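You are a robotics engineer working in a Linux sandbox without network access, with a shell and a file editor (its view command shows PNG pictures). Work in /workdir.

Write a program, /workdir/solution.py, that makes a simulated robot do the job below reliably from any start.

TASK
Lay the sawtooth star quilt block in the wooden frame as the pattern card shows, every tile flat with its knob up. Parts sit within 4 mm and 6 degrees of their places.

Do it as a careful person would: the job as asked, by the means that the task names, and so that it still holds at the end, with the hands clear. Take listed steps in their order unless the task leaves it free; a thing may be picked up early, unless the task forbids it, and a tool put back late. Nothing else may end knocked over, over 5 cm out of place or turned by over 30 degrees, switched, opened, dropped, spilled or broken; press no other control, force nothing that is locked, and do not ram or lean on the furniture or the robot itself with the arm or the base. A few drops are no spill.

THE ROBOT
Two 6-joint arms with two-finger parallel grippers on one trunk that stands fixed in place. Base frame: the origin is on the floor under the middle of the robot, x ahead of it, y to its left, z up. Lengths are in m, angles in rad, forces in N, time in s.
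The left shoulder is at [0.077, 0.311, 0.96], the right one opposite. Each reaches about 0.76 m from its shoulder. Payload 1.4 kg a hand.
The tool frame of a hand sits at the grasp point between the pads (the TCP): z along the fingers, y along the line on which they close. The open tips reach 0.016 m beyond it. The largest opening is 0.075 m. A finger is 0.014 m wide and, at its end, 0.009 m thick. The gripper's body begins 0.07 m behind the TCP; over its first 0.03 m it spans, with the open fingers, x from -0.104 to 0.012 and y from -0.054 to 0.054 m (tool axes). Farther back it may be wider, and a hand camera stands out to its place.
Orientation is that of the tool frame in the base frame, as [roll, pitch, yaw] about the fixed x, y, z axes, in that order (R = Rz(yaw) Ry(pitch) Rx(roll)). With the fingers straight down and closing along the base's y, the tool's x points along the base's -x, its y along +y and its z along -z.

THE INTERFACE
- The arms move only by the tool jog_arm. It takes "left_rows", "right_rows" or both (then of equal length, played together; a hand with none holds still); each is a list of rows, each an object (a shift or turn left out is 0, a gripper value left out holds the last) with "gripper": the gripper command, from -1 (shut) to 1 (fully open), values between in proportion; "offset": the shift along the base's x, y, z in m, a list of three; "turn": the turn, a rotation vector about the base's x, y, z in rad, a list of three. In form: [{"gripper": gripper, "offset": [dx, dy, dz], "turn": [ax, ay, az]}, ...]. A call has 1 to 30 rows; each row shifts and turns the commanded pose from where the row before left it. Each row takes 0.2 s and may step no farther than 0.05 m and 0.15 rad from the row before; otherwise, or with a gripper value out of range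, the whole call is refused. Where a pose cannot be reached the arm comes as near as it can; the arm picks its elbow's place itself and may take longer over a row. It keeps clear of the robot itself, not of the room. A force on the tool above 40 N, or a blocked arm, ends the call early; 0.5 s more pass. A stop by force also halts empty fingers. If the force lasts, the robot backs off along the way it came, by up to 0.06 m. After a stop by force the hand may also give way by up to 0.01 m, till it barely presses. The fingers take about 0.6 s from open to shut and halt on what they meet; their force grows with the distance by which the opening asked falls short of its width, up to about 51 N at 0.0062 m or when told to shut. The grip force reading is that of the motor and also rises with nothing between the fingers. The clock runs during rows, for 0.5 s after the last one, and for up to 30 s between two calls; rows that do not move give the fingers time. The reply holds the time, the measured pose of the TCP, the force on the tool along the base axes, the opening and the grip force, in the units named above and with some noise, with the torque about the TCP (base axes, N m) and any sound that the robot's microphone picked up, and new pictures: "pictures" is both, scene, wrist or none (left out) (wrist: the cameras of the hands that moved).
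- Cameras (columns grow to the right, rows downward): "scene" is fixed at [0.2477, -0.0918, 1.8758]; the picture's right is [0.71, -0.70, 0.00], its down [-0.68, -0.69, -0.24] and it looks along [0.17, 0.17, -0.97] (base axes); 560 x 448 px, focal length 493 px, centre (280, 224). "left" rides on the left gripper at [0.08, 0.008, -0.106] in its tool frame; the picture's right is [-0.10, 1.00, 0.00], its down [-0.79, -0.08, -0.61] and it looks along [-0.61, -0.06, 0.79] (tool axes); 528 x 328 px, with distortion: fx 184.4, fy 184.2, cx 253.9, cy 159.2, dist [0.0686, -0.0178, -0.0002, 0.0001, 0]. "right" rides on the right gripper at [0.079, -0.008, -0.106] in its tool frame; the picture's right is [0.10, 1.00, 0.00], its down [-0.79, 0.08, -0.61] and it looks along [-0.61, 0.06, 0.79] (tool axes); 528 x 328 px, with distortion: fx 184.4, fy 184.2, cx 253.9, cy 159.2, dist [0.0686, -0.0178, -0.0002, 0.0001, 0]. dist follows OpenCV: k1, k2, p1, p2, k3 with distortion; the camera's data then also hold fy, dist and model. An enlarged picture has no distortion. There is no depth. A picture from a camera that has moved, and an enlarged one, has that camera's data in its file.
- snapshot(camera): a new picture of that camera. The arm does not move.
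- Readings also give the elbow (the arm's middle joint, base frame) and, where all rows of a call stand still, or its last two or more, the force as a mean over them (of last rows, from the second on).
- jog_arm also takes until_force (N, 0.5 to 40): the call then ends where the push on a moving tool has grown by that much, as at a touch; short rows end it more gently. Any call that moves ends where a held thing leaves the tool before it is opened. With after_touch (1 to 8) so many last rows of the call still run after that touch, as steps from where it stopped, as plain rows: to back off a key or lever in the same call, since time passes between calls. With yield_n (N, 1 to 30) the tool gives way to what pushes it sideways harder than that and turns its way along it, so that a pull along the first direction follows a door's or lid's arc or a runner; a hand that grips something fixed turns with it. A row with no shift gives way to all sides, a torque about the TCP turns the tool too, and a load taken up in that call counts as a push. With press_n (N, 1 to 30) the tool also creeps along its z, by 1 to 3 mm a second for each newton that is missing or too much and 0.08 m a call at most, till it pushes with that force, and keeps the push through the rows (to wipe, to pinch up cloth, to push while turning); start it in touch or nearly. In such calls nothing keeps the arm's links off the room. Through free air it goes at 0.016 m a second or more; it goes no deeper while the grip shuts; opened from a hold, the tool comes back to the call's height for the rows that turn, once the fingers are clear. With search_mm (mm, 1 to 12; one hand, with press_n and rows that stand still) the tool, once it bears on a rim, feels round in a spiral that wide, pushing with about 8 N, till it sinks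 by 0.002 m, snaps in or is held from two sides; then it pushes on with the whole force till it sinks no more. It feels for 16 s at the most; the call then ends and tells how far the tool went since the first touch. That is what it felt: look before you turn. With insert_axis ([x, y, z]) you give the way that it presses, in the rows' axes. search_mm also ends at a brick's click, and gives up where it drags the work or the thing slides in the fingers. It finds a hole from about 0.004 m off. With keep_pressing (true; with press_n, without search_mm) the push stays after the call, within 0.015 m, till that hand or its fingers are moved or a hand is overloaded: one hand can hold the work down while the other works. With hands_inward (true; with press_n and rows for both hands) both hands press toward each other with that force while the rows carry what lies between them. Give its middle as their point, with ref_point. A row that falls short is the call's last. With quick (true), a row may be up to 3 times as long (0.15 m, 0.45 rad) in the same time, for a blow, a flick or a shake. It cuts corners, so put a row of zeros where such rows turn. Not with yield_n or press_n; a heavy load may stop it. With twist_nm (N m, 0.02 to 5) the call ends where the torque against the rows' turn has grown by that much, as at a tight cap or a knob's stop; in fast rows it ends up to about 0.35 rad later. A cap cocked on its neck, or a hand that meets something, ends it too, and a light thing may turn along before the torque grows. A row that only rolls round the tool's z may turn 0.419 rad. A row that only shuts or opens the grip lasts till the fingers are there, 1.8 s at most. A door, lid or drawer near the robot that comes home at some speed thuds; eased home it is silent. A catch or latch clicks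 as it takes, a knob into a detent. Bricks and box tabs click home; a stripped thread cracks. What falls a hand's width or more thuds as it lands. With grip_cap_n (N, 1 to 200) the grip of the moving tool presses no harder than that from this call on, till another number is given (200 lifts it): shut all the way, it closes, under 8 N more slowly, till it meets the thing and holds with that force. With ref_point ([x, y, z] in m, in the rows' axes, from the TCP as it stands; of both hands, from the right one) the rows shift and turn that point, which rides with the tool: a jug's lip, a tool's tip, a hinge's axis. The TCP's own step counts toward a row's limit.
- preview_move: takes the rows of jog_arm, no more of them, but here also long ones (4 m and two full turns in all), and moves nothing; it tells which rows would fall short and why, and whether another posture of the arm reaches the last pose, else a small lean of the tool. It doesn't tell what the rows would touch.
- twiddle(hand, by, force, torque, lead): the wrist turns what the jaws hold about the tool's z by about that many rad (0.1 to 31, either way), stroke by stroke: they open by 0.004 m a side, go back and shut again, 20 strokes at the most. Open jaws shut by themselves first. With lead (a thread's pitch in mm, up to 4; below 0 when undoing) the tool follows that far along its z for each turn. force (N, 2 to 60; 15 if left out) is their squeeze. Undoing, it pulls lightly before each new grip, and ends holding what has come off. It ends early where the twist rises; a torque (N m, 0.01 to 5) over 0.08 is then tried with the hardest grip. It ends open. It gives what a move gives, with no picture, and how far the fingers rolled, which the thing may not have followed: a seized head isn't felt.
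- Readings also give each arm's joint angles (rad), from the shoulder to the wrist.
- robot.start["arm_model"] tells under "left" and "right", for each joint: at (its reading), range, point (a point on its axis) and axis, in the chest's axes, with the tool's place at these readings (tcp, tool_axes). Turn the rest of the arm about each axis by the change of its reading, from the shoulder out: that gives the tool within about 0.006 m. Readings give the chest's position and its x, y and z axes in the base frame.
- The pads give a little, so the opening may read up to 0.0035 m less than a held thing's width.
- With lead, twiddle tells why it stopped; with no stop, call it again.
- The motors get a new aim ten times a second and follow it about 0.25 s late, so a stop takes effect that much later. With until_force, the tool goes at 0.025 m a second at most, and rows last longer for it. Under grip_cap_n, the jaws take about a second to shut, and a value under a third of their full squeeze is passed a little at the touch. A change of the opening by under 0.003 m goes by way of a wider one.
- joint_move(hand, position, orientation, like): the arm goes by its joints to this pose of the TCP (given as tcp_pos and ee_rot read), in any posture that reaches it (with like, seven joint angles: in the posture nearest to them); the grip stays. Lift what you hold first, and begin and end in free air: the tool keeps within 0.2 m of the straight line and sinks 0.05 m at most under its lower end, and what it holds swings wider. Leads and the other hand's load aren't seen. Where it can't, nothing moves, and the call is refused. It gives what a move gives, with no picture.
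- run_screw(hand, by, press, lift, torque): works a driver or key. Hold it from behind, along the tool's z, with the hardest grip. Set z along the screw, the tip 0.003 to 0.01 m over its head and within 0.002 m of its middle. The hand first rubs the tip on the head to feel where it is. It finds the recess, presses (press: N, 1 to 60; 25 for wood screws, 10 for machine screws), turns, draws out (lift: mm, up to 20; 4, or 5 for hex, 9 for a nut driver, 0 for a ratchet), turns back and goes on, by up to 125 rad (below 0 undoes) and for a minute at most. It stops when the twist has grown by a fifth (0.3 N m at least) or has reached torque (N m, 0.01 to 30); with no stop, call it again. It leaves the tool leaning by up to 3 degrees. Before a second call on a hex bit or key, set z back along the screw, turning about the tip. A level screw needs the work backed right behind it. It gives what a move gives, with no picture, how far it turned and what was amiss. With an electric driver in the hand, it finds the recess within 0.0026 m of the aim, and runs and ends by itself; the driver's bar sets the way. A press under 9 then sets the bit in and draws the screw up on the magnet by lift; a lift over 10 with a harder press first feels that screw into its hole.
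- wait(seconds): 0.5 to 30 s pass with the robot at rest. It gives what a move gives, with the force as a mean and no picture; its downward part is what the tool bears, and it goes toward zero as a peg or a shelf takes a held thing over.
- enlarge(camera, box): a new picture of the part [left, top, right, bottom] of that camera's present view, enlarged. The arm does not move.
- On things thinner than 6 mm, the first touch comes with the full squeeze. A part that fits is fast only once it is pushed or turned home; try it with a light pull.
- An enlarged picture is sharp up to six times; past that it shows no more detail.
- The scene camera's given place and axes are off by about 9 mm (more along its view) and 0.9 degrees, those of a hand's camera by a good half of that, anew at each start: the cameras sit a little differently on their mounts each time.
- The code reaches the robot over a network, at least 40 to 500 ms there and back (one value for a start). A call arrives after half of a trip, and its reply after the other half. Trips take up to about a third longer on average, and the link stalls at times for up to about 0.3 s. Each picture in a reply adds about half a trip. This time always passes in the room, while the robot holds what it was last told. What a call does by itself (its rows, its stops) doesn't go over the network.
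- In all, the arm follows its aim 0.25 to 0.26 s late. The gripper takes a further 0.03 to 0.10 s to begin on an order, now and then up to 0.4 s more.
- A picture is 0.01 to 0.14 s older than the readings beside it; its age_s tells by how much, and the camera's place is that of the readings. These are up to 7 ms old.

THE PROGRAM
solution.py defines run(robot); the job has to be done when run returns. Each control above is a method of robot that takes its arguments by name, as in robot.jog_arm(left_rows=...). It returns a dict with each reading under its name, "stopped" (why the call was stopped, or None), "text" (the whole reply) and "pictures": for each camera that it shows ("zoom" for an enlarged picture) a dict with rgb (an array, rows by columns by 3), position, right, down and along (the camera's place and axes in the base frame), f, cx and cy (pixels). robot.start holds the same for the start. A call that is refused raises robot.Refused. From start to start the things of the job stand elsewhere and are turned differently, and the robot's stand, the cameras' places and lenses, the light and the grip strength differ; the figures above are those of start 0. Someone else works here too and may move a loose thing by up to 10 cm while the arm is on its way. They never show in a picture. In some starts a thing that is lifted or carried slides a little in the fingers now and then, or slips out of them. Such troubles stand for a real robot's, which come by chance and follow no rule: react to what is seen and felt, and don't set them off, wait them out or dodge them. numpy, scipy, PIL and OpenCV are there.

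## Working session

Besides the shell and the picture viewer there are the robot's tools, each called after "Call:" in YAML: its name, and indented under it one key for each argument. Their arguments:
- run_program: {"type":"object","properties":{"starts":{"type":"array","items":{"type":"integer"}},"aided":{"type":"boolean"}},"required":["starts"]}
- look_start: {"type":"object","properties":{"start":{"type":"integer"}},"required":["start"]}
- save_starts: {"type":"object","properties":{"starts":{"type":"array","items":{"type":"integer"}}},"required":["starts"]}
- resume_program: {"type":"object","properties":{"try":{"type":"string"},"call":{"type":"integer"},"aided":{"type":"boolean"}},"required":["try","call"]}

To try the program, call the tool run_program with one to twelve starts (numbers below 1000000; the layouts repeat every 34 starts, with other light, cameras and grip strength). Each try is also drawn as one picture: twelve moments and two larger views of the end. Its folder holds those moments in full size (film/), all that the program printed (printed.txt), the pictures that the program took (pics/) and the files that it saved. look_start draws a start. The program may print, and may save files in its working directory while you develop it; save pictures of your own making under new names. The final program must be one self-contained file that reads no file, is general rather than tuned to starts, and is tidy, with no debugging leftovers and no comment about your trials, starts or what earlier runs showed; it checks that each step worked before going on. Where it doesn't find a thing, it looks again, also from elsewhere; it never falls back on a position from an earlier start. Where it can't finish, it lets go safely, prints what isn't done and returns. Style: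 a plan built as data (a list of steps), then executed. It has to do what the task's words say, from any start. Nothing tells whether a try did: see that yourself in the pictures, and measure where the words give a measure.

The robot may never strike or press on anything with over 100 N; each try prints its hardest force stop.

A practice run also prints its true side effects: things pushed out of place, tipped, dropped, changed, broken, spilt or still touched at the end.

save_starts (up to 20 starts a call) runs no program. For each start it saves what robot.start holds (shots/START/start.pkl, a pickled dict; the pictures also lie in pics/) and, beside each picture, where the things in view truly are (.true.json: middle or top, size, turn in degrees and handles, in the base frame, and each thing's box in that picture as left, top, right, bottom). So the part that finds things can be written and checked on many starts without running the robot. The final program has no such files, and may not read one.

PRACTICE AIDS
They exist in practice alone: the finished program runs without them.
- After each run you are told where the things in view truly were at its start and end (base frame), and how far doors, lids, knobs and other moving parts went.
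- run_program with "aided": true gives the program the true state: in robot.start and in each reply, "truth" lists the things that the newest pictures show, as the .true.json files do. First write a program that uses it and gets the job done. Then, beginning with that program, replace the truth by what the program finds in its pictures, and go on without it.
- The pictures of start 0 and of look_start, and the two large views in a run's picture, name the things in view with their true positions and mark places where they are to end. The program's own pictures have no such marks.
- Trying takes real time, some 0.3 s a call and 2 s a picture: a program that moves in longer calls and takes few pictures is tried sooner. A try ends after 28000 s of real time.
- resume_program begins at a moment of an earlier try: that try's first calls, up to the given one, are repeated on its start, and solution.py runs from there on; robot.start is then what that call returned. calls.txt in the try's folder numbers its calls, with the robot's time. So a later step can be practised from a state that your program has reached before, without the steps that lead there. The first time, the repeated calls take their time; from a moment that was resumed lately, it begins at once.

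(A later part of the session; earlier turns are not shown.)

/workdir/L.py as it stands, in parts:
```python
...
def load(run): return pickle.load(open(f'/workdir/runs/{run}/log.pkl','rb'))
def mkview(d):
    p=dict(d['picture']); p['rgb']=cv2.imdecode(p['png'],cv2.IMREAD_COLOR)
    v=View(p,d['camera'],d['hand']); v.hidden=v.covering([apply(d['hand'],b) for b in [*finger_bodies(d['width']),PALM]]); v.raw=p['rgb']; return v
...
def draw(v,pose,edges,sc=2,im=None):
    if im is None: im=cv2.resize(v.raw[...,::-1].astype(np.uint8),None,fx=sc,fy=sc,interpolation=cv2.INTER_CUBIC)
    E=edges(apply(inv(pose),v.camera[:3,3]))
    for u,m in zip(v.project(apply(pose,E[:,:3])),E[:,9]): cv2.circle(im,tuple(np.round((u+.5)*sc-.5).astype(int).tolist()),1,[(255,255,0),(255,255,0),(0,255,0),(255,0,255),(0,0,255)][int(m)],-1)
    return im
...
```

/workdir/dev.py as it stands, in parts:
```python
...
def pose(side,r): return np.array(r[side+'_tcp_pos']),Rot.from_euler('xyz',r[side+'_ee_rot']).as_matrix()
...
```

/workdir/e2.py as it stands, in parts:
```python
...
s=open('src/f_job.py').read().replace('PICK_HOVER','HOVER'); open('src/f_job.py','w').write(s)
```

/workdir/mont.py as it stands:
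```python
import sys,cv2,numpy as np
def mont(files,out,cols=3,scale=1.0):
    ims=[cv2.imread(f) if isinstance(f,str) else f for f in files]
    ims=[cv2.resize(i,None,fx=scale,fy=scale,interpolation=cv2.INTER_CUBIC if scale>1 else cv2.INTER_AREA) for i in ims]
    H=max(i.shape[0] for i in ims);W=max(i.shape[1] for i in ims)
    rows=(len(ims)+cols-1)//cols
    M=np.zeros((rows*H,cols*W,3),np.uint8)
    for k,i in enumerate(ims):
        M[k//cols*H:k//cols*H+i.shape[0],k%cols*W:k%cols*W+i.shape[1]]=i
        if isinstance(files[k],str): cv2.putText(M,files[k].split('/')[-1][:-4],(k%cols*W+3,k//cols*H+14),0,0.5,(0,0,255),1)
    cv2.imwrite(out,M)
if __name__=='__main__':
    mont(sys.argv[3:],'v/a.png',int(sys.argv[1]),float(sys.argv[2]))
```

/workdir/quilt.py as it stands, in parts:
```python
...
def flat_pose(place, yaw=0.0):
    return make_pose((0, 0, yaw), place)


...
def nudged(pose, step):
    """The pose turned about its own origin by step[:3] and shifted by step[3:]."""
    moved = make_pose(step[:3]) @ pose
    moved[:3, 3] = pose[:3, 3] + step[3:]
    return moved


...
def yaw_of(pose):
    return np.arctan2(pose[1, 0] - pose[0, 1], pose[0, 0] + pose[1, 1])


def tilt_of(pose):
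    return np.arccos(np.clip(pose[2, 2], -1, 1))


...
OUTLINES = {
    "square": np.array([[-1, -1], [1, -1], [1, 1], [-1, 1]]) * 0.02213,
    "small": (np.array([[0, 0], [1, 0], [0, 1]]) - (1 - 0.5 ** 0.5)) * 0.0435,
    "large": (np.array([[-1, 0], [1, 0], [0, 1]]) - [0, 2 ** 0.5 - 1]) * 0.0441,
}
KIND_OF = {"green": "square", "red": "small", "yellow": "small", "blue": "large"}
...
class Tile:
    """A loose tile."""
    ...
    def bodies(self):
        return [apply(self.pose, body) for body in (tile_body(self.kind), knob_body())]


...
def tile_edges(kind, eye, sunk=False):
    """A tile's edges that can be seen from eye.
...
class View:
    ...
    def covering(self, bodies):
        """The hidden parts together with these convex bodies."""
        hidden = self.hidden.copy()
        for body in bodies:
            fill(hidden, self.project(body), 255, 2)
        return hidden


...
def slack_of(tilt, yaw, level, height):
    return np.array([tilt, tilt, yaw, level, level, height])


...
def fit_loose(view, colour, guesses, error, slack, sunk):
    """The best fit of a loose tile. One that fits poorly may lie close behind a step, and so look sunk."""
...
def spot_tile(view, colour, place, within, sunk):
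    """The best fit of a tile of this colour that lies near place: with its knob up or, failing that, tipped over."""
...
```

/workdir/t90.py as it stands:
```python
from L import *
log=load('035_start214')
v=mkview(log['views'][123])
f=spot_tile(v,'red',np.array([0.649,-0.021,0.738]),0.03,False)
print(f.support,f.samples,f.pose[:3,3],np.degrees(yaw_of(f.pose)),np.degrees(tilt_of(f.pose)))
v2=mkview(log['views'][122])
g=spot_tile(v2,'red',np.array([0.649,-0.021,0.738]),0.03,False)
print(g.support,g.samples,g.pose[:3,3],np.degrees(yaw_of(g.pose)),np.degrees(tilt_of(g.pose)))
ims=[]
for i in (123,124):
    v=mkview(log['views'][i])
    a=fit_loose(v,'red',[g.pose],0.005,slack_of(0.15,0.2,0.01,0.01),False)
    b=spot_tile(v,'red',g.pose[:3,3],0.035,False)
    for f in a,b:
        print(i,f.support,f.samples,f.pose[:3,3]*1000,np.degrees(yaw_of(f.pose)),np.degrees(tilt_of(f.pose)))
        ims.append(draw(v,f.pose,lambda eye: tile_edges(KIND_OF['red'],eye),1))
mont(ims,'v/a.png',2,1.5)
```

```bash
cd /workdir && sed -n 77,232p src/c_vision.py; OMP_NUM_THREADS=1 python3 t90.py
```

```text
def across_edges(view, pose, edges):
    """The pixels of an edge model's samples and their outward normals in the picture."""
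    pixels = view.project(apply(pose, edges[:, :3]))
    tangents = view.project(apply(pose, edges[:, :3] + 1e-3 * edges[:, 3:6])) - pixels
    outward = view.project(apply(pose, edges[:, :3] + 1e-3 * edges[:, 6:9])) - pixels
    normals = tangents[:, ::-1] * [1, -1] / (norm(tangents, axis=1)[:, None] + 1e-12)
    return pixels, normals * np.where((normals * outward).sum(1) < 0, -1, 1)[:, None]


def find_edges(view, pose, edges, reach, colour, hidden, fine):
    """Search across each sample of an edge model for the kind of edge that its mark names.

    A fine search ends on the steepest step of the picture itself, which no threshold shifts.
    Gives the visible samples, their normals, the pixels found and which were found."""
    pixels, normals = across_edges(view, pose, edges)
    offsets = np.arange(-reach - 1.5, reach + 1.6, 0.5)
    lines = pixels[:, None] + normals[:, None] * offsets[:, None]
    clear = view.sample(hidden, lines, 255) == 0
    visible = clear[:, len(offsets) // 2]
    rgb, measure = view.sample(view.rgb, lines), view.sample(view.measure(colour), lines)
    steps = norm(rgb[:, :-4] - rgb[:, 4:], axis=2) / 60
    vivid = (2 * rgb.max(2) - rgb.min(2)) / 90
    fading, fall = vivid[:, :-4] - vivid[:, 4:], measure[:, :-4] - measure[:, 4:]
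    rows, marks = np.arange(len(edges)), edges[:, 9].astype(int)
    signs = np.stack([steps, steps, fading, fall, fall])[marks, rows] * (clear[:, :-4] & clear[:, 4:])
    sharp = np.where(marks[:, None] == FADES, signs, steps) if fine else signs
    before, peak, after = sharp[:, :-2], sharp[:, 1:-1], sharp[:, 2:]
    offsets, signs = offsets[3:-3], signs[:, 1:-1]
    peaks = (peak >= before) & (peak > after) & (signs > np.maximum(0.3 * signs.max(1, keepdims=True), 0.12))
    strengths = signs * (1 - 0.4 * (offsets / reach) ** 2)
    scores = peaks * np.where(marks[:, None] == FACE_ENDS, reach + 1 - offsets, strengths)
    best = scores.argmax(1)
    shifts = 0.25 * (before - after) / np.minimum(before - 2 * peak + after, -1e-6)
    found = scores[rows, best] > 0
    targets = pixels + normals * (found * (offsets[best] + shifts[rows, best]))[:, None]
    return edges[visible, :3], normals[visible], targets[visible], found[visible]


@dataclass
class Fit:
    pose: np.ndarray
    support: float          # the share of the visible edge samples that the picture bears out
    samples: int
    information: np.ndarray


def fit_model(view, pose, edges_from, colour, reach, slack, hidden=None):
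    """Fit an edge model's pose, coarse to fine. slack: how far it may be off, by axis."""
    hidden = view.hidden if hidden is None else hidden
    guess, stiffness = pose, np.diag(1 / np.square(slack))
    stages = [(reach * share, False) for share in (1, 0.7, 0.5, 0.3, 0.15) if reach * share > 3.5]
    for reach, fine in stages + [(3.5, False), (3.5, True), (2.5, True), (1.5, True), (1.5, True)]:
        reach = round(reach * 2) / 2
        edges = edges_from(view.eye(pose))
        edges = edges[edges[:, 9] <= COLOUR_ENDS if fine else edges[:, 9] >= COLOUR_ENDS]
        points, normals, targets, found = find_edges(view, pose, edges, reach, colour, hidden, fine)
        if found.sum() < 12:
            return Fit(pose, 0.0, 0, stiffness)
        scale = reach / 4
        for _ in range(4):
            world = apply(pose, points)
            local = view.local(world)
            errors = ((view.project(world) - targets) * normals).sum(1)
            slopes = np.c_[normals, -(normals * local[:, :2]).sum(1) / local[:, 2]]
            slopes = slopes * view.f / local[:, 2:] @ view.camera[:3, :3].T
            jacobian = np.c_[np.cross(world - pose[:3, 3], slopes), slopes]
            weights = found / (scale ** 2 + errors ** 2) / 4
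            information = jacobian.T * weights @ jacobian
            pull = jacobian.T @ (weights * errors) + stiffness @ difference(pose, guess)
            pose = nudged(pose, -np.linalg.solve(information + stiffness, pull))
    return Fit(pose, float(np.mean(found & (abs(errors) < 0.8))), len(points), information)


def slack_of(tilt, yaw, level, height):
    return np.array([tilt, tilt, yaw, level, level, height])


def fit_from_afar(view, guess, edges_from, colour, error, slack, hidden):
    """Fit a model from a guess that is off by about error, trying several starts."""
    reach = error * view.f / norm(view.local(guess[:3, 3]))
    edges = edges_from(view.eye(guess))
    edges = edges[edges[:, 9] >= COLOUR_ENDS]
    pixels, outward = across_edges(view, guess, edges)
    spread = np.linspace(-reach, reach, 25)
    shifts = np.stack(np.meshgrid(spread, spread), -1).reshape(-1, 1, 2)
    soft = cv2.GaussianBlur(view.measure(colour), (0, 0), max(reach / 14, 1))
    falls = view.sample(soft, pixels + shifts - 3 * outward) - view.sample(soft, pixels + shifts + 3 * outward)
    scores = (falls * (view.sample(hidden, pixels + shifts, 255) == 0)).sum(1)
    shift = view.camera[:3, :2] @ shifts[scores.argmax(), 0] * view.local(guess[:3, 3])[2] / view.f
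    shifted = nudged(guess, np.r_[0, 0, 0, shift])
    fits = [fit_model(view, start, edges_from, colour, max(reach * share, 4), slack, hidden)
            for start, share in ((shifted, 0.2), (shifted, 0.5), (guess, 0.3))]
    return max(fits, key=lambda fit: fit.support * fit.samples)


def fit_frame(view, guess, error, bodies=()):
    """The frame's pose; the bodies hide parts of it."""
    slack = slack_of(3 * error, 0.1, 2 * error, 2 * error)
    return fit_from_afar(view, guess, frame_edges, "pale", error, slack, view.covering(bodies))


def spot_frame(view, height):
    """A rough pose of the frame, by the best match of its sunflower plate seen from above."""
    cell = 0.002
    template = np.zeros((240, 240), np.float32)
    fill(template, ring(4)[:, :2] @ [[1, 1], [-1, 1]] * PLATE_HALF / cell * 4 + 119.5, 1.0)
    cv2.circle(template, (120, 120), int(0.033 / cell * 4), 0.0, -1)
    xs, ys = np.arange(0.1, 0.9, cell), np.arange(-0.6, 0.6, cell)
    grid = np.stack([*np.meshgrid(xs, ys), np.full((len(ys), len(xs)), height + FRAME_TOP)], -1)
    pixels = view.project(grid)
    above = np.where(view.sees(pixels), view.sample(view.measure("white"), pixels), 0.9)
    best = (-np.inf, None)
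    for yaw in np.arange(-45, 45, 7.5):
        turned = cv2.warpAffine(template, cv2.getRotationMatrix2D((119.5, 119.5), -yaw, 1), (240, 240))
        turned = cv2.resize(turned, (60, 60), interpolation=cv2.INTER_AREA)
        scores = cv2.matchTemplate(above.astype(np.float32), turned, cv2.TM_CCOEFF_NORMED)
        _, score, _, (i, j) = cv2.minMaxLoc(scores)
        if score > best[0]:
            best = (score, flat_pose((xs[i] + 29.5 * cell, ys[j] + 29.5 * cell, height), np.radians(yaw)))
    return best[1]


def tile_mask(view, body, pose, shape, origin=0, zoom=1):
    """A tile's picture: 1 on its body, -1 on its knob, 0 elsewhere."""
    mask = np.zeros(shape, np.float32)
    parts = [(body, 1), (knob_body(), -1)]
    for part, value in parts if view.eye(pose)[2] > TILE_THICK else parts[::-1]:
        fill(mask, (view.project(apply(pose, part)) - origin) * zoom, value)
    return mask


def fit_tile(view, colour, guess, error, slack, hidden=None, sunk=False):
    """A tile's pose. Its support also counts the colour on it and the lack of it on its knob."""
    kind = KIND_OF[colour]
    reach = error * view.f / norm(view.local(guess[:3, 3]))
    fit = fit_model(view, guess, lambda eye: tile_edges(kind, eye, sunk), colour, reach, slack, hidden)
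    if fit.samples:
        top_serves = sunk or view.eye(fit.pose)[2] > 2 * KNOB_TOP
        mask = tile_mask(view, prism(OUTLINES[kind], top_serves * TILE_THICK, TILE_THICK), fit.pose, view.hidden.shape)
        mask[(view.hidden if hidden is None else hidden) > 0] = 0
        coloured = view.measure(colour) > 0.5
        fit.support *= coloured[mask > 0].sum() / max((mask > 0).sum(), 1)
        fit.support *= 1 - coloured[mask < 0].sum() / max((mask < 0).sum(), 1)
    return fit


def fit_flat(view, colour, guess, error, hidden=None, sunk=False):
    """The pose of a tile that lies in the same plane as the guess.

    A tile's own size tells its distance poorly, so the fit is slid along the line of sight into that plane."""
    fit = fit_tile(view, colour, guess, error, slack_of(1e-4, 0.1, 0.005, 0.005), hidden, sunk)
    top = apply(inv(guess) @ fit.pose, UP * TILE_THICK)
    sight = top - view.eye(guess)
    fit.pose[:3, 3] += guess[:3, :3] @ sight * (TILE_THICK - top[2]) / sight[2]
    return fit

0.6786229972281944 128 [ 0.65 -0.02  0.74] 137.2015014617189 1.2861819877987468
0.7474752998349194 128 [ 0.65 -0.02  0.74] 138.14514938740268 0.4927792503403755
123 0.6924958600424186 128 [647.89 -22.97 738.4 ] 137.08998951220457 1.3755553281788149
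123 0.6849552388701068 128 [647.9  -22.97 738.4 ] 137.09917434526275 1.3737689359083713
124 0.6436778957083525 125 [646.73 -23.32 738.3 ] 137.20684220300413 1.2719124153162136
124 0.6561289342305188 125 [646.49 -23.49 738.38] 136.88614989890846 1.6331985240510414
```

View /workdir/v/a.png

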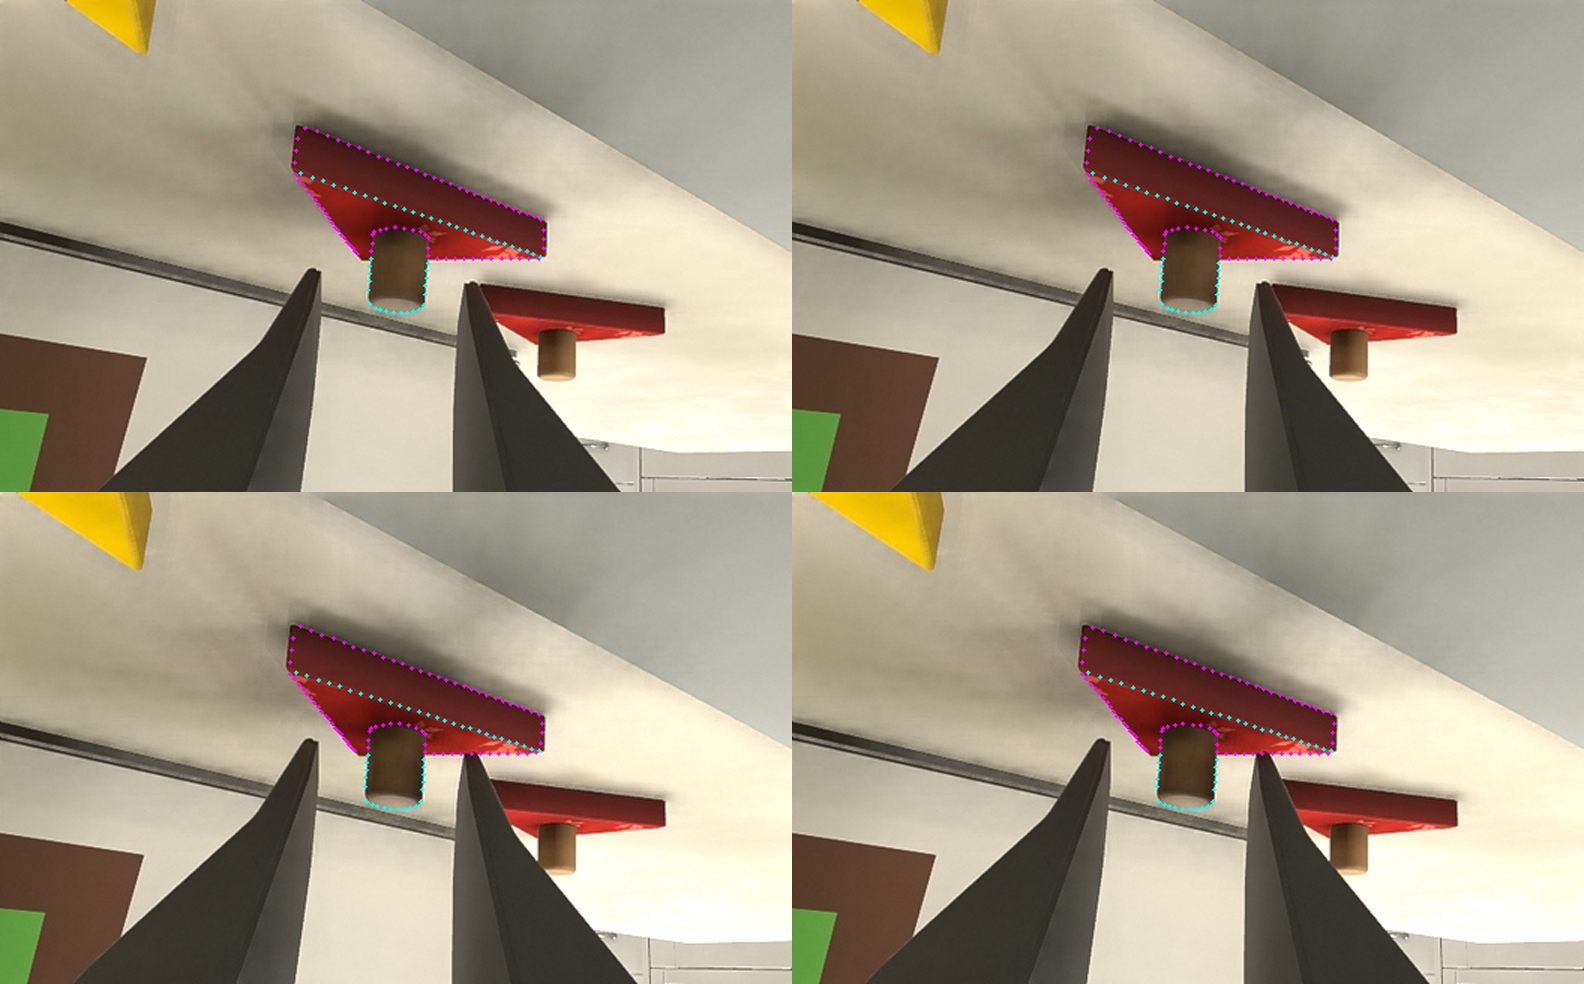

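```bash
cd /workdir && grep -n "red" runs/035_start214/dbg.txt | grep -i "spot\|set down\|SHOVED\|choose" | head -20 | cut -c1-150; sed -n 1,68p src/c_vision.py; sed -n 165,220p src/b_things.py
```

```text
12:  71.0 v13 spot red 0.746 143 [336.05 340.95 739.75] 0.936 -35.024
19:  77.3 v19 spot red 0.745 149 [680.8   64.4  738.33] 0.559 160.271
20:  77.3 v20 spot red 0.846 129 [677.86 -18.41 737.78] 0.570 138.795
22:  83.6 v23 spot red 0.814 129 [ 505.09 -250.    747.91] 1.178 24.814
237: 357.0 v91 choose red [58.34 32.18] 2.947 right red [ 505.09 -250.    747.91]
254: 384.3 v97 choose red [58.34 32.18] 0.329 right red [406.97 -43.61 763.52]
287: 414.7 v106 choose red [-32.18  58.34] 3.213 left red [336.05 340.95 739.75]
304: 447.2 v112 choose red [-32.18  58.34] 0.378 left red [410.12 -43.33 762.88]
337: 478.9 v121 choose red [-58.34 -32.18] 6.379 right red [650.55 -22.23 742.4 ]
358: 530.2 v127 choose red [-58.34 -32.18] 5.813 right red [643.78 -23.75 741.93]
376: 558.8 v134 choose red [-58.34 -32.18] 0.047 right red [423.55 -47.06 764.09]
416: 597.7 v145 choose red [ 32.18 -58.34] 6.517 left blue [553.81 151.59 744.44]
428: 622.7 v149 choose red [ 32.18 -58.34] 6.435 left red [680.8   64.4  738.33]
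441: 640.4 v153 choose red [ 32.18 -58.34] 0.349 right red [423.99 -47.42 763.61]
# ---------------------------------------------------------------- pictures

def colour_measure(rgb, name):
    """How much each pixel is of a tile colour (0 to 1), or how white, or pale: white and not brown."""
    if name == "white":
        return rgb.min(-1) / 100
    if name == "pale":
        return rgb.min(-1) / 100 - np.clip(rgb @ [16, -32, 16] / (rgb.sum(-1) + 30), 0, 0.7)
    r, g, b = np.moveaxis(rgb / (rgb.max(-1, keepdims=True) + 12), -1, 0)
    if name == "blue":
        excess = (np.minimum(b - r, 2 * (b - g)) - 0.22) / 0.24
    elif name == "green":
        excess = (np.minimum(g - r, g - b) - 0.14) / 0.16
    elif name == "red":
        excess = (r - g - abs(g - b) - 0.35) / 0.24
    else:
        excess = (g - b - np.maximum(r - g, 2 * (g - r)) - 0.29) / 0.24
    return np.clip(excess + 0.5, 0, 1)


class View:
    """An undistorted picture, its camera's pose and the parts of it that are hidden."""

    def __init__(self, picture, camera, hand=None):
        self.rgb = cv2.GaussianBlur(picture["rgb"].astype(np.float32), (0, 0), 0.7)
        self.f = picture["f"]
        self.centre = np.array([picture["cx"], picture["cy"]]) - 0.5
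        self.camera, self.hand = camera, hand
        self.hidden = np.zeros(self.rgb.shape[:2], np.uint8)
        self.measures = {}

    def measure(self, name):
        if name not in self.measures:
            self.measures[name] = colour_measure(self.rgb, name).astype(np.float32)
        return self.measures[name]

    def local(self, points):
        return (np.asarray(points) - self.camera[:3, 3]) @ self.camera[:3, :3]

    def eye(self, pose):
        """The camera's place in the axes of a pose."""
        return apply(inv(pose), self.camera[:3, 3])

    def project(self, points):
        local = self.local(points)
        return local[..., :2] / np.maximum(local[..., 2:], 0.01) * self.f + self.centre

    def on_level(self, pixel, height):
        """Where a pixel's ray meets the level plane at this height."""
        ray = self.camera[:3, :3] @ np.r_[(pixel - self.centre) / self.f, 1]
        return self.camera[:3, 3] + ray * (height - self.camera[2, 3]) / min(ray[2], -1e-3)

    def sample(self, image, pixels, outside=0):
        return cv2.remap(image, pixels.astype(np.float32), None, cv2.INTER_LINEAR,
                         borderValue=[outside] * 3)

    def sees(self, pixels):
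        """Which pixels of a two-dimensional array are in the picture and not hidden."""
        return self.sample(self.hidden, pixels, 255) == 0

    def covering(self, bodies):
        """The hidden parts together with these convex bodies."""
        hidden = self.hidden.copy()
        for body in bodies:
            fill(hidden, self.project(body), 255, 2)
        return hidden




def tile_edges(kind, eye, sunk=False):
    """A tile's edges that can be seen from eye.

    Of a tile that is sunk in the frame only the top and the knob count; its sides are in shadow."""
    corners, sides, outs = tile_sides(kind)
    facing = ((eye - corners) * outs).sum(1) / norm(eye)
    top, rows = UP * TILE_THICK, []
    for i, (corner, side, out) in enumerate(zip(corners, sides, outs)):
        def rim(level, normal, outward, mark):
            samples = edge(corner + level, corner + side + level, outward, round(norm(side) / 0.0022), mark)
            return rounded(samples, out, normal, eye)

        seen = facing[i] > 0
        if sunk:
            rows += [rim(top, UP, out, mark) for mark in ([FADES] if seen else [FADES, ROUGH])]
            continue
        for level, normal in ((top, UP), (0, -UP)):
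            face = (eye - level) @ normal / norm(eye)
            if seen != (face > 0):
                rows.append(rim(level, normal, normal if seen else out, COLOUR_ENDS))
            elif facing[i] > 0.12 and face > 0.025:
                rows.append(rim(level, normal, out, STEP))
        if seen != (facing[i - 1] > 0):
            upright = edge(corner, corner + top, -side if seen else sides[i - 1], 3, COLOUR_ENDS)
            rows.append(rounded(upright, out, outs[i - 1], eye))
    rows, knob = np.vstack(rows), knob_edges(eye)
    on_top = knob[:, :3] + (knob[:, :3] - eye) * ((knob[:, 2:3] - TILE_THICK) / (eye[2] - knob[:, 2:3]))
    overlapping = (((on_top[:, None] - corners) * outs).sum(2) < -0.001).all(1)
    knob[overlapping, 9] = COLOUR_ENDS
    if eye[2] < TILE_THICK:
        return np.vstack([rows, knob[~overlapping]])
    return np.vstack([rows[~behind_knob(rows[:, :3], eye)], knob])


def knob_edges(eye):
    """The outline of a tile's knob as seen from eye."""
    toward = np.r_[eye[:2], 0] / norm(eye[:2])
    foot, head = circle(KNOB_RADIUS, TILE_THICK, 20, STEP), circle(KNOB_RADIUS, KNOB_TOP, 20, STEP)
    head = head[head[:, :3] @ toward * (eye[2] - KNOB_TOP) < 0]
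    rows = [foot[foot[:, :3] @ toward > 0], *(rounded(row[None], -row[6:9], UP, eye, KNOB_ROUNDING) for row in head)]
    for across in (np.cross(UP, toward), np.cross(toward, UP)):
        line = across * KNOB_RADIUS + UP * [[TILE_THICK], [KNOB_TOP - KNOB_ROUNDING]]
        rows.append(edge(*line, -across, 7, STEP))
    return np.vstack(rows)


def behind_knob(points, eye):
    """Which points of a tile its own knob hides from eye."""
    rays = eye - points
    nearest = -(points[:, :2] * rays[:, :2]).sum(1) / (rays[:, :2] ** 2).sum(1)
    spots = points + rays * np.clip(nearest, 0, (KNOB_TOP - points[:, 2]) / rays[:, 2])[:, None]
    return norm(spots[:, :2], axis=1) < KNOB_RADIUS + 0.001
```

```bash
cd /workdir && cat > t91.py <<'E'
from L import *
log=load('035_start214')
v2=mkview(log['views'][123])
g=spot_tile(v2,'red',np.array([0.649,-0.021,0.738]),0.03,False)
ims=[]
v=mkview(log['views'][124])
near=Tile('red',flat_pose((0.6808,0.0644,0.7383),np.radians(160.27)))
v.hidden=v.covering(near.bodies())
import quilt
orig=quilt.fit_tile
seen=[]
def spy(view,colour,guess,error,slack,hidden=None,sunk=False):
    f=orig(view,colour,guess,error,slack,hidden,sunk); seen.append((f.support,f.samples,round(np.degrees(yaw_of(f.pose))),round(np.degrees(tilt_of(f.pose))),sunk,f.pose)); return f
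quilt.fit_tile=spy
for dx in (0,0.001,-0.001):
    seen.clear()
    a=fit_loose(v,'red',[nudged(g.pose,np.r_[0,0,0,dx,dx,0])],0.005,slack_of(0.15,0.2,0.01,0.01),False)
    b=spot_tile(v,'red',g.pose[:3,3]+dx,0.035,False)
    for f in a,b: print(f.support,f.samples,f.pose[:3,3]*1000,np.degrees(yaw_of(f.pose)),np.degrees(tilt_of(f.pose)))
    seen.sort(key=lambda s:-s[0])
    print([(round(s[0],2),*s[1:5]) for s in seen[:10]])
    w=[s for s in seen if abs(s[2]-137)>30][0]
    ims.append(draw(v,w[5],lambda eye: tile_edges('small' if 'small' in OUTLINES else KIND_OF['red'],eye,w[4]),1))
mont(ims,'v/a.png',3,1.0)
E
OMP_NUM_THREADS=1 python3 t91.py
```

```text
0.6218363049041407 125 [646.82 -23.27 738.28] 137.2878827393994 1.147830741953596
0.6469628049751983 125 [646.9  -23.18 738.26] 137.55893740365337 0.887004848491367
[(np.float64(0.66), 91, 137, 4, True), (np.float64(0.65), 125, 138, 1, False), (np.float64(0.64), 125, 136, 2, False), (np.float64(0.63), 125, 137, 1, False), (np.float64(0.63), 125, 137, 1, False), (np.float64(0.63), 91, 138, 4, True), (np.float64(0.62), 125, 137, 1, False), (np.float64(0.62), 91, 138, 3, True), (np.float64(0.62), 91, 138, 3, True), (np.float64(0.61), 125, 137, 1, False)]
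0.6532258842769127 125 [646.68 -23.36 738.32] 137.11174011320847 1.3556730776786425
0.6385648391013369 125 [646.69 -23.36 738.31] 137.13015784079943 1.341798350174346
[(np.float64(0.67), 91, 137, 4, True), (np.float64(0.66), 91, 137, 4, True), (np.float64(0.65), 125, 137, 1, False), (np.float64(0.64), 125, 137, 1, False), (np.float64(0.64), 125, 137, 1, False), (np.float64(0.63), 91, 138, 4, True), (np.float64(0.63), 125, 137, 1, False), (np.float64(0.63), 91, 138, 3, True), (np.float64(0.63), 91, 138, 3, True), (np.float64(0.62), 125, 137, 1, False)]
0.6305560235400747 125 [646.78 -23.31 738.28] 137.1327601536703 1.3023634328889
0.6293739424703891 125 [646.7  -23.34 738.32] 137.16763832914037 1.2880012504741365
[(np.float64(0.66), 91, 137, 4, True), (np.float64(0.64), 91, 137, 3, True), (np.float64(0.64), 91, 137, 4, True), (np.float64(0.64), 91, 137, 4, True), (np.float64(0.63), 125, 137, 1, False), (np.float64(0.63), 125, 137, 1, False), (np.float64(0.63), 125, 137, 1, False), (np.float64(0.63), 91, 138, 4, True), (np.float64(0.63), 125, 137, 1, False), (np.float64(0.63), 91, 138, 3, True)]
```

View /workdir/v/a.png

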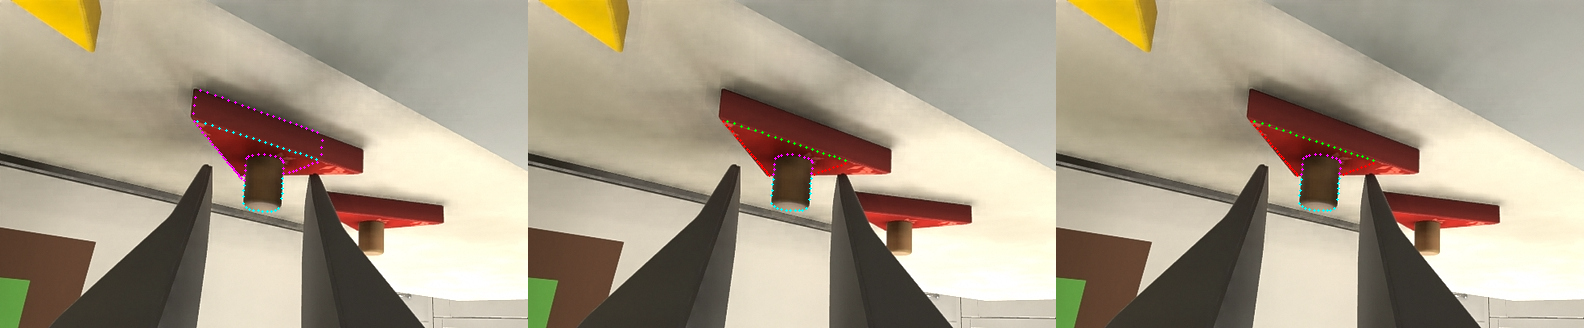

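```bash
cd /workdir && for n in $(grep -n "TROUBLE" runs/035_start213/dbg.txt | cut -d: -f1); do sed -n "$((n-7)),$((n+3))p" runs/035_start213/dbg.txt | cut -c1-170; echo ...; done
```

```text
 111.3 v32 tile blue 0.827 162 [ 3.55 -4.12 -3.71  9.87 -1.83  0.68]
 111.3 v32 SHOVED r 0 673.192 671.589 [ 3.55 -4.12 -3.71 -1.26 -3.12  0.68]
 111.3 v32 choose None None 12.433 left blue [727.46 374.38 741.34]
 116.8 v33 tile blue 0.761 166 [-5.04 14.32  5.95 -0.72  2.32 -0.11]
 116.8 v33 grasp left 13.107 47.000 [ 0.08  1.43  0.51  0.44  0.14 -0.14]
 118.8 v34 tile blue 0.688 166 [ -4.98  40.    -6.68  -8.68  -2.88 -14.89]
 118.8 v34 pick error True 10.179 [10.6  60.79 -6.03] [-14.25  -0.28 -25.14]
 118.8 v34 TROUBLE the blue tile has moved
 118.8 v34 choose None None 13.018 left blue [718.06 373.82 726.35]
 123.8 v35 tile blue 0.763 150 [  1.93 -36.69   0.13   8.51   0.73  14.95]
 127.4 v36 tile blue 0.746 166 [ 0.73 -2.8   3.47  0.28  1.06  0.08]
...
 118.8 v34 TROUBLE the blue tile has moved
 118.8 v34 choose None None 13.018 left blue [718.06 373.82 726.35]
 123.8 v35 tile blue 0.763 150 [  1.93 -36.69   0.13   8.51   0.73  14.95]
 127.4 v36 tile blue 0.746 166 [ 0.73 -2.8   3.47  0.28  1.06  0.08]
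 127.4 v36 grasp left 13.066 47.000 [ 0.08  1.43  0.51  0.44  0.14 -0.14]
 129.4 v37 tile blue 0.657 143 [ -1.95  57.13   3.71 -14.44  -2.39 -22.91]
 129.4 v37 pick error True 11.164 [14.78 59.75  6.01] [-15.92   2.7  -27.41]
 129.4 v37 TROUBLE the blue tile has moved
 129.4 v37 upright green [ 451.2  -384.93  745.65] [-0.01 -0.   -1.  ] left inf
 129.4 v37 shove green [ 451.2  -384.93  745.65] {} -1 right -0.421
 143.1 v38 tile green 0.813 106 [-17.71 -14.67  -2.5   -0.92  -1.07   4.33]
...
```

```bash
cd /workdir && sed -n 1,75p runs/035_start213/dbg.txt | grep -v " frame \|fingers" | cut -c1-150; sed -n 157,165p src/b_things.py;  OMP_NUM_THREADS=1 python3 L.py 035_start213 3 1 33 34 37 38 39 40
```

```text
  55.0 v11 card [0.84 0.02 0.88] [-0.87 -0.06  0.5 ] [ 0.42 -0.21  1.07] ['g', 'g', 'g', 'g', 'r', 'r', 'r', 'r', 'y', 'y', 'y', 'y', 'b', 'b', 'b', '
  64.2 v13 spot yellow 0.699 127 [361.56 226.52 741.22] 1.487 14.973
  64.2 v14 spot yellow 0.791 112 [497.02 157.59 742.84] 0.840 69.787
  64.2 v15 spot green 0.798 122 [580.61 397.91 737.66] 0.710 8.614
  64.2 v16 spot red 0.883 129 [597.46 272.75 744.24] 0.903 -179.918
  64.2 v16 spot blue 0.736 137 [674.21 182.49 732.55] 0.330 -99.951
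  64.2 v16 spot blue 0.803 167 [723.93 372.69 734.97] 0.604 -75.823
  64.2 v17 spot red 0.811 104 [585.89 198.68 742.59] 0.241 -126.926
  64.2 v18 spot green 0.807 41 [588.75 102.1  761.91] 26.358 54.066
  72.9 v20 spot green 0.849 153 [627.15  79.77 743.74] 0.387 58.567
  77.3 v22 spot yellow 0.832 117 [ 636.58 -133.66  748.68] 0.033 -13.598
  77.3 v23 spot green 0.864 153 [ 525.96 -260.33  747.09] 0.143 -12.388
  77.3 v23 spot yellow 0.888 75 [ 450.91 -269.47  747.17] 0.448 109.651
  77.3 v24 spot green 0.737 55 [ 451.2  -384.93  745.65] 179.604 67.105
  83.7 v26 spot red 0.770 120 [ 328.29 -189.33  748.78] 14.161 -176.118
  83.7 v27 spot red 0.740 120 [ 408.45 -186.48  748.72] 0.497 -177.574
  83.7 v28 spot blue 0.937 63 [ 358.05 -319.63  745.4 ] 4.622 -117.429
  94.5 v30 spot blue 0.791 160 [ 628.05 -322.8   746.3 ] 0.719 138.478
  94.5 v30 shove blue [723.93 372.69 734.97] {} 0 left 1.664
 104.6 v31 tile blue 0.805 169 [  8.14 -21.96  12.95   4.78   4.8    5.7 ]
 104.6 v31 grasp left 1.691 50.122 [ 0.19  1.25  1.02  0.02 -0.06 -1.55]
 106.5 v31 stroke off [-1.45 -0.81  1.69] 1.026
 108.0 v31 stroke off [ 6.95 -0.03 16.6 ] 0.999
 109.7 v31 stroke off [10.77 -1.99 18.41] 1.146
 111.3 v32 tile blue 0.827 162 [ 3.55 -4.12 -3.71  9.87 -1.83  0.68]
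 111.3 v32 SHOVED r 0 673.192 671.589 [ 3.55 -4.12 -3.71 -1.26 -3.12  0.68]
 111.3 v32 choose None None 12.433 left blue [727.46 374.38 741.34]
 116.8 v33 tile blue 0.761 166 [-5.04 14.32  5.95 -0.72  2.32 -0.11]
 116.8 v33 grasp left 13.107 47.000 [ 0.08  1.43  0.51  0.44  0.14 -0.14]
 118.8 v34 tile blue 0.688 166 [ -4.98  40.    -6.68  -8.68  -2.88 -14.89]
 118.8 v34 pick error True 10.179 [10.6  60.79 -6.03] [-14.25  -0.28 -25.14]
 118.8 v34 TROUBLE the blue tile has moved
 118.8 v34 choose None None 13.018 left blue [718.06 373.82 726.35]
 123.8 v35 tile blue 0.763 150 [  1.93 -36.69   0.13   8.51   0.73  14.95]
 127.4 v36 tile blue 0.746 166 [ 0.73 -2.8   3.47  0.28  1.06  0.08]
 127.4 v36 grasp left 13.066 47.000 [ 0.08  1.43  0.51  0.44  0.14 -0.14]
 129.4 v37 tile blue 0.657 143 [ -1.95  57.13   3.71 -14.44  -2.39 -22.91]
 129.4 v37 pick error True 11.164 [14.78 59.75  6.01] [-15.92   2.7  -27.41]
 129.4 v37 TROUBLE the blue tile has moved
 129.4 v37 upright green [ 451.2  -384.93  745.65] [-0.01 -0.   -1.  ] left inf
 129.4 v37 shove green [ 451.2  -384.93  745.65] {} -1 right -0.421
 143.1 v38 tile green 0.813 106 [-17.71 -14.67  -2.5   -0.92  -1.07   4.33]
 143.1 v38 grasp right -0.396 156.017 [ 0.02  0.64  2.05  0.08 -0.2  -1.03]
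 145.0 v38 stroke off [ 4.83 -0.48  7.57] 2.039
 146.5 v38 stroke off [8.78 0.3  8.3 ] 2.080
 148.4 v38 stroke off [8.46 1.35 8.5 ] 2.225
 150.0 v39 tile green 0.778 140 [ -384.76 -3109.18    66.13    13.06   -18.36    -7.95]
 150.0 v39 SHOVED r -1 399.639 401.316 [ -384.76 -3109.18    66.13    -7.57   -34.8     -7.95]
 150.0 v39 shove blue [712.41 373.23 718.46] {} -1 left 2.315
 162.1 v40 tile blue 0.799 165 [  4.42 -61.01  -5.5   14.41   3.04  21.53]
 162.1 v40 grasp left 1.885 50.635 [ 0.27  1.35  0.87  0.09 -0.24 -1.4 ]
 164.7 v40 stroke off [-0.18  1.07  1.62] 0.878
 166.1 v40 stroke off [4.41 3.18 2.85] 0.914
 168.0 v40 stroke off [4.12 2.74 2.78] 1.142
 169.7 v41 tile blue 0.827 149 [  1.98 -11.86  -6.06  11.57 -10.63   2.3 ]
 169.7 v41 SHOVED r -1 671.171 668.996 [  1.98 -11.86  -6.06   0.88 -34.76   2.3 ]
 169.7 v41 shove blue [727.71 341.51 742.29] {} 0 left 1.584
 173.4 v42 tile blue 0.820 166 [ 4.32  1.19  1.44 -0.75  0.32 -1.67]
 173.4 v42 grasp left 1.655 46.926 [ 0.14  1.25  0.98  0.12 -0.06 -1.54]
 175.4 v42 stroke off [0.03 1.99 1.47] 0.990
 176.8 v42 stroke off [ 5.76  0.36 11.29] 0.961
 178.3 v42 stroke off [10.09  0.15 13.01] 1.112
 180.2 v43 tile blue 0.844 165 [ 1.93 -5.05 -9.12  0.2  -0.63  0.49]
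 180.2 v43 SHOVED r 0 668.266 657.229 [  1.93  -5.05  -9.12 -10.98  -1.33   0.49]
 180.2 v43 choose green [67.75 67.75] 3.949 left green [580.61 397.91 737.66]


def tipped_poses(kind):
    """The poses in which a tile that has tipped over rests: on a side, upright or leaning on its knob."""
    corners, _, outs = tile_sides(kind)
    turned = [make_pose(np.cross(UP, out) * np.arctan2(KNOB_TOP - TILE_THICK, -overhang))
              for corner, out in zip(corners, outs) for overhang in (0, corner @ out - KNOB_RADIUS)]
    return [raised(pose, -apply(pose, tile_body(kind))[:, 2].min()) for pose in turned]
```

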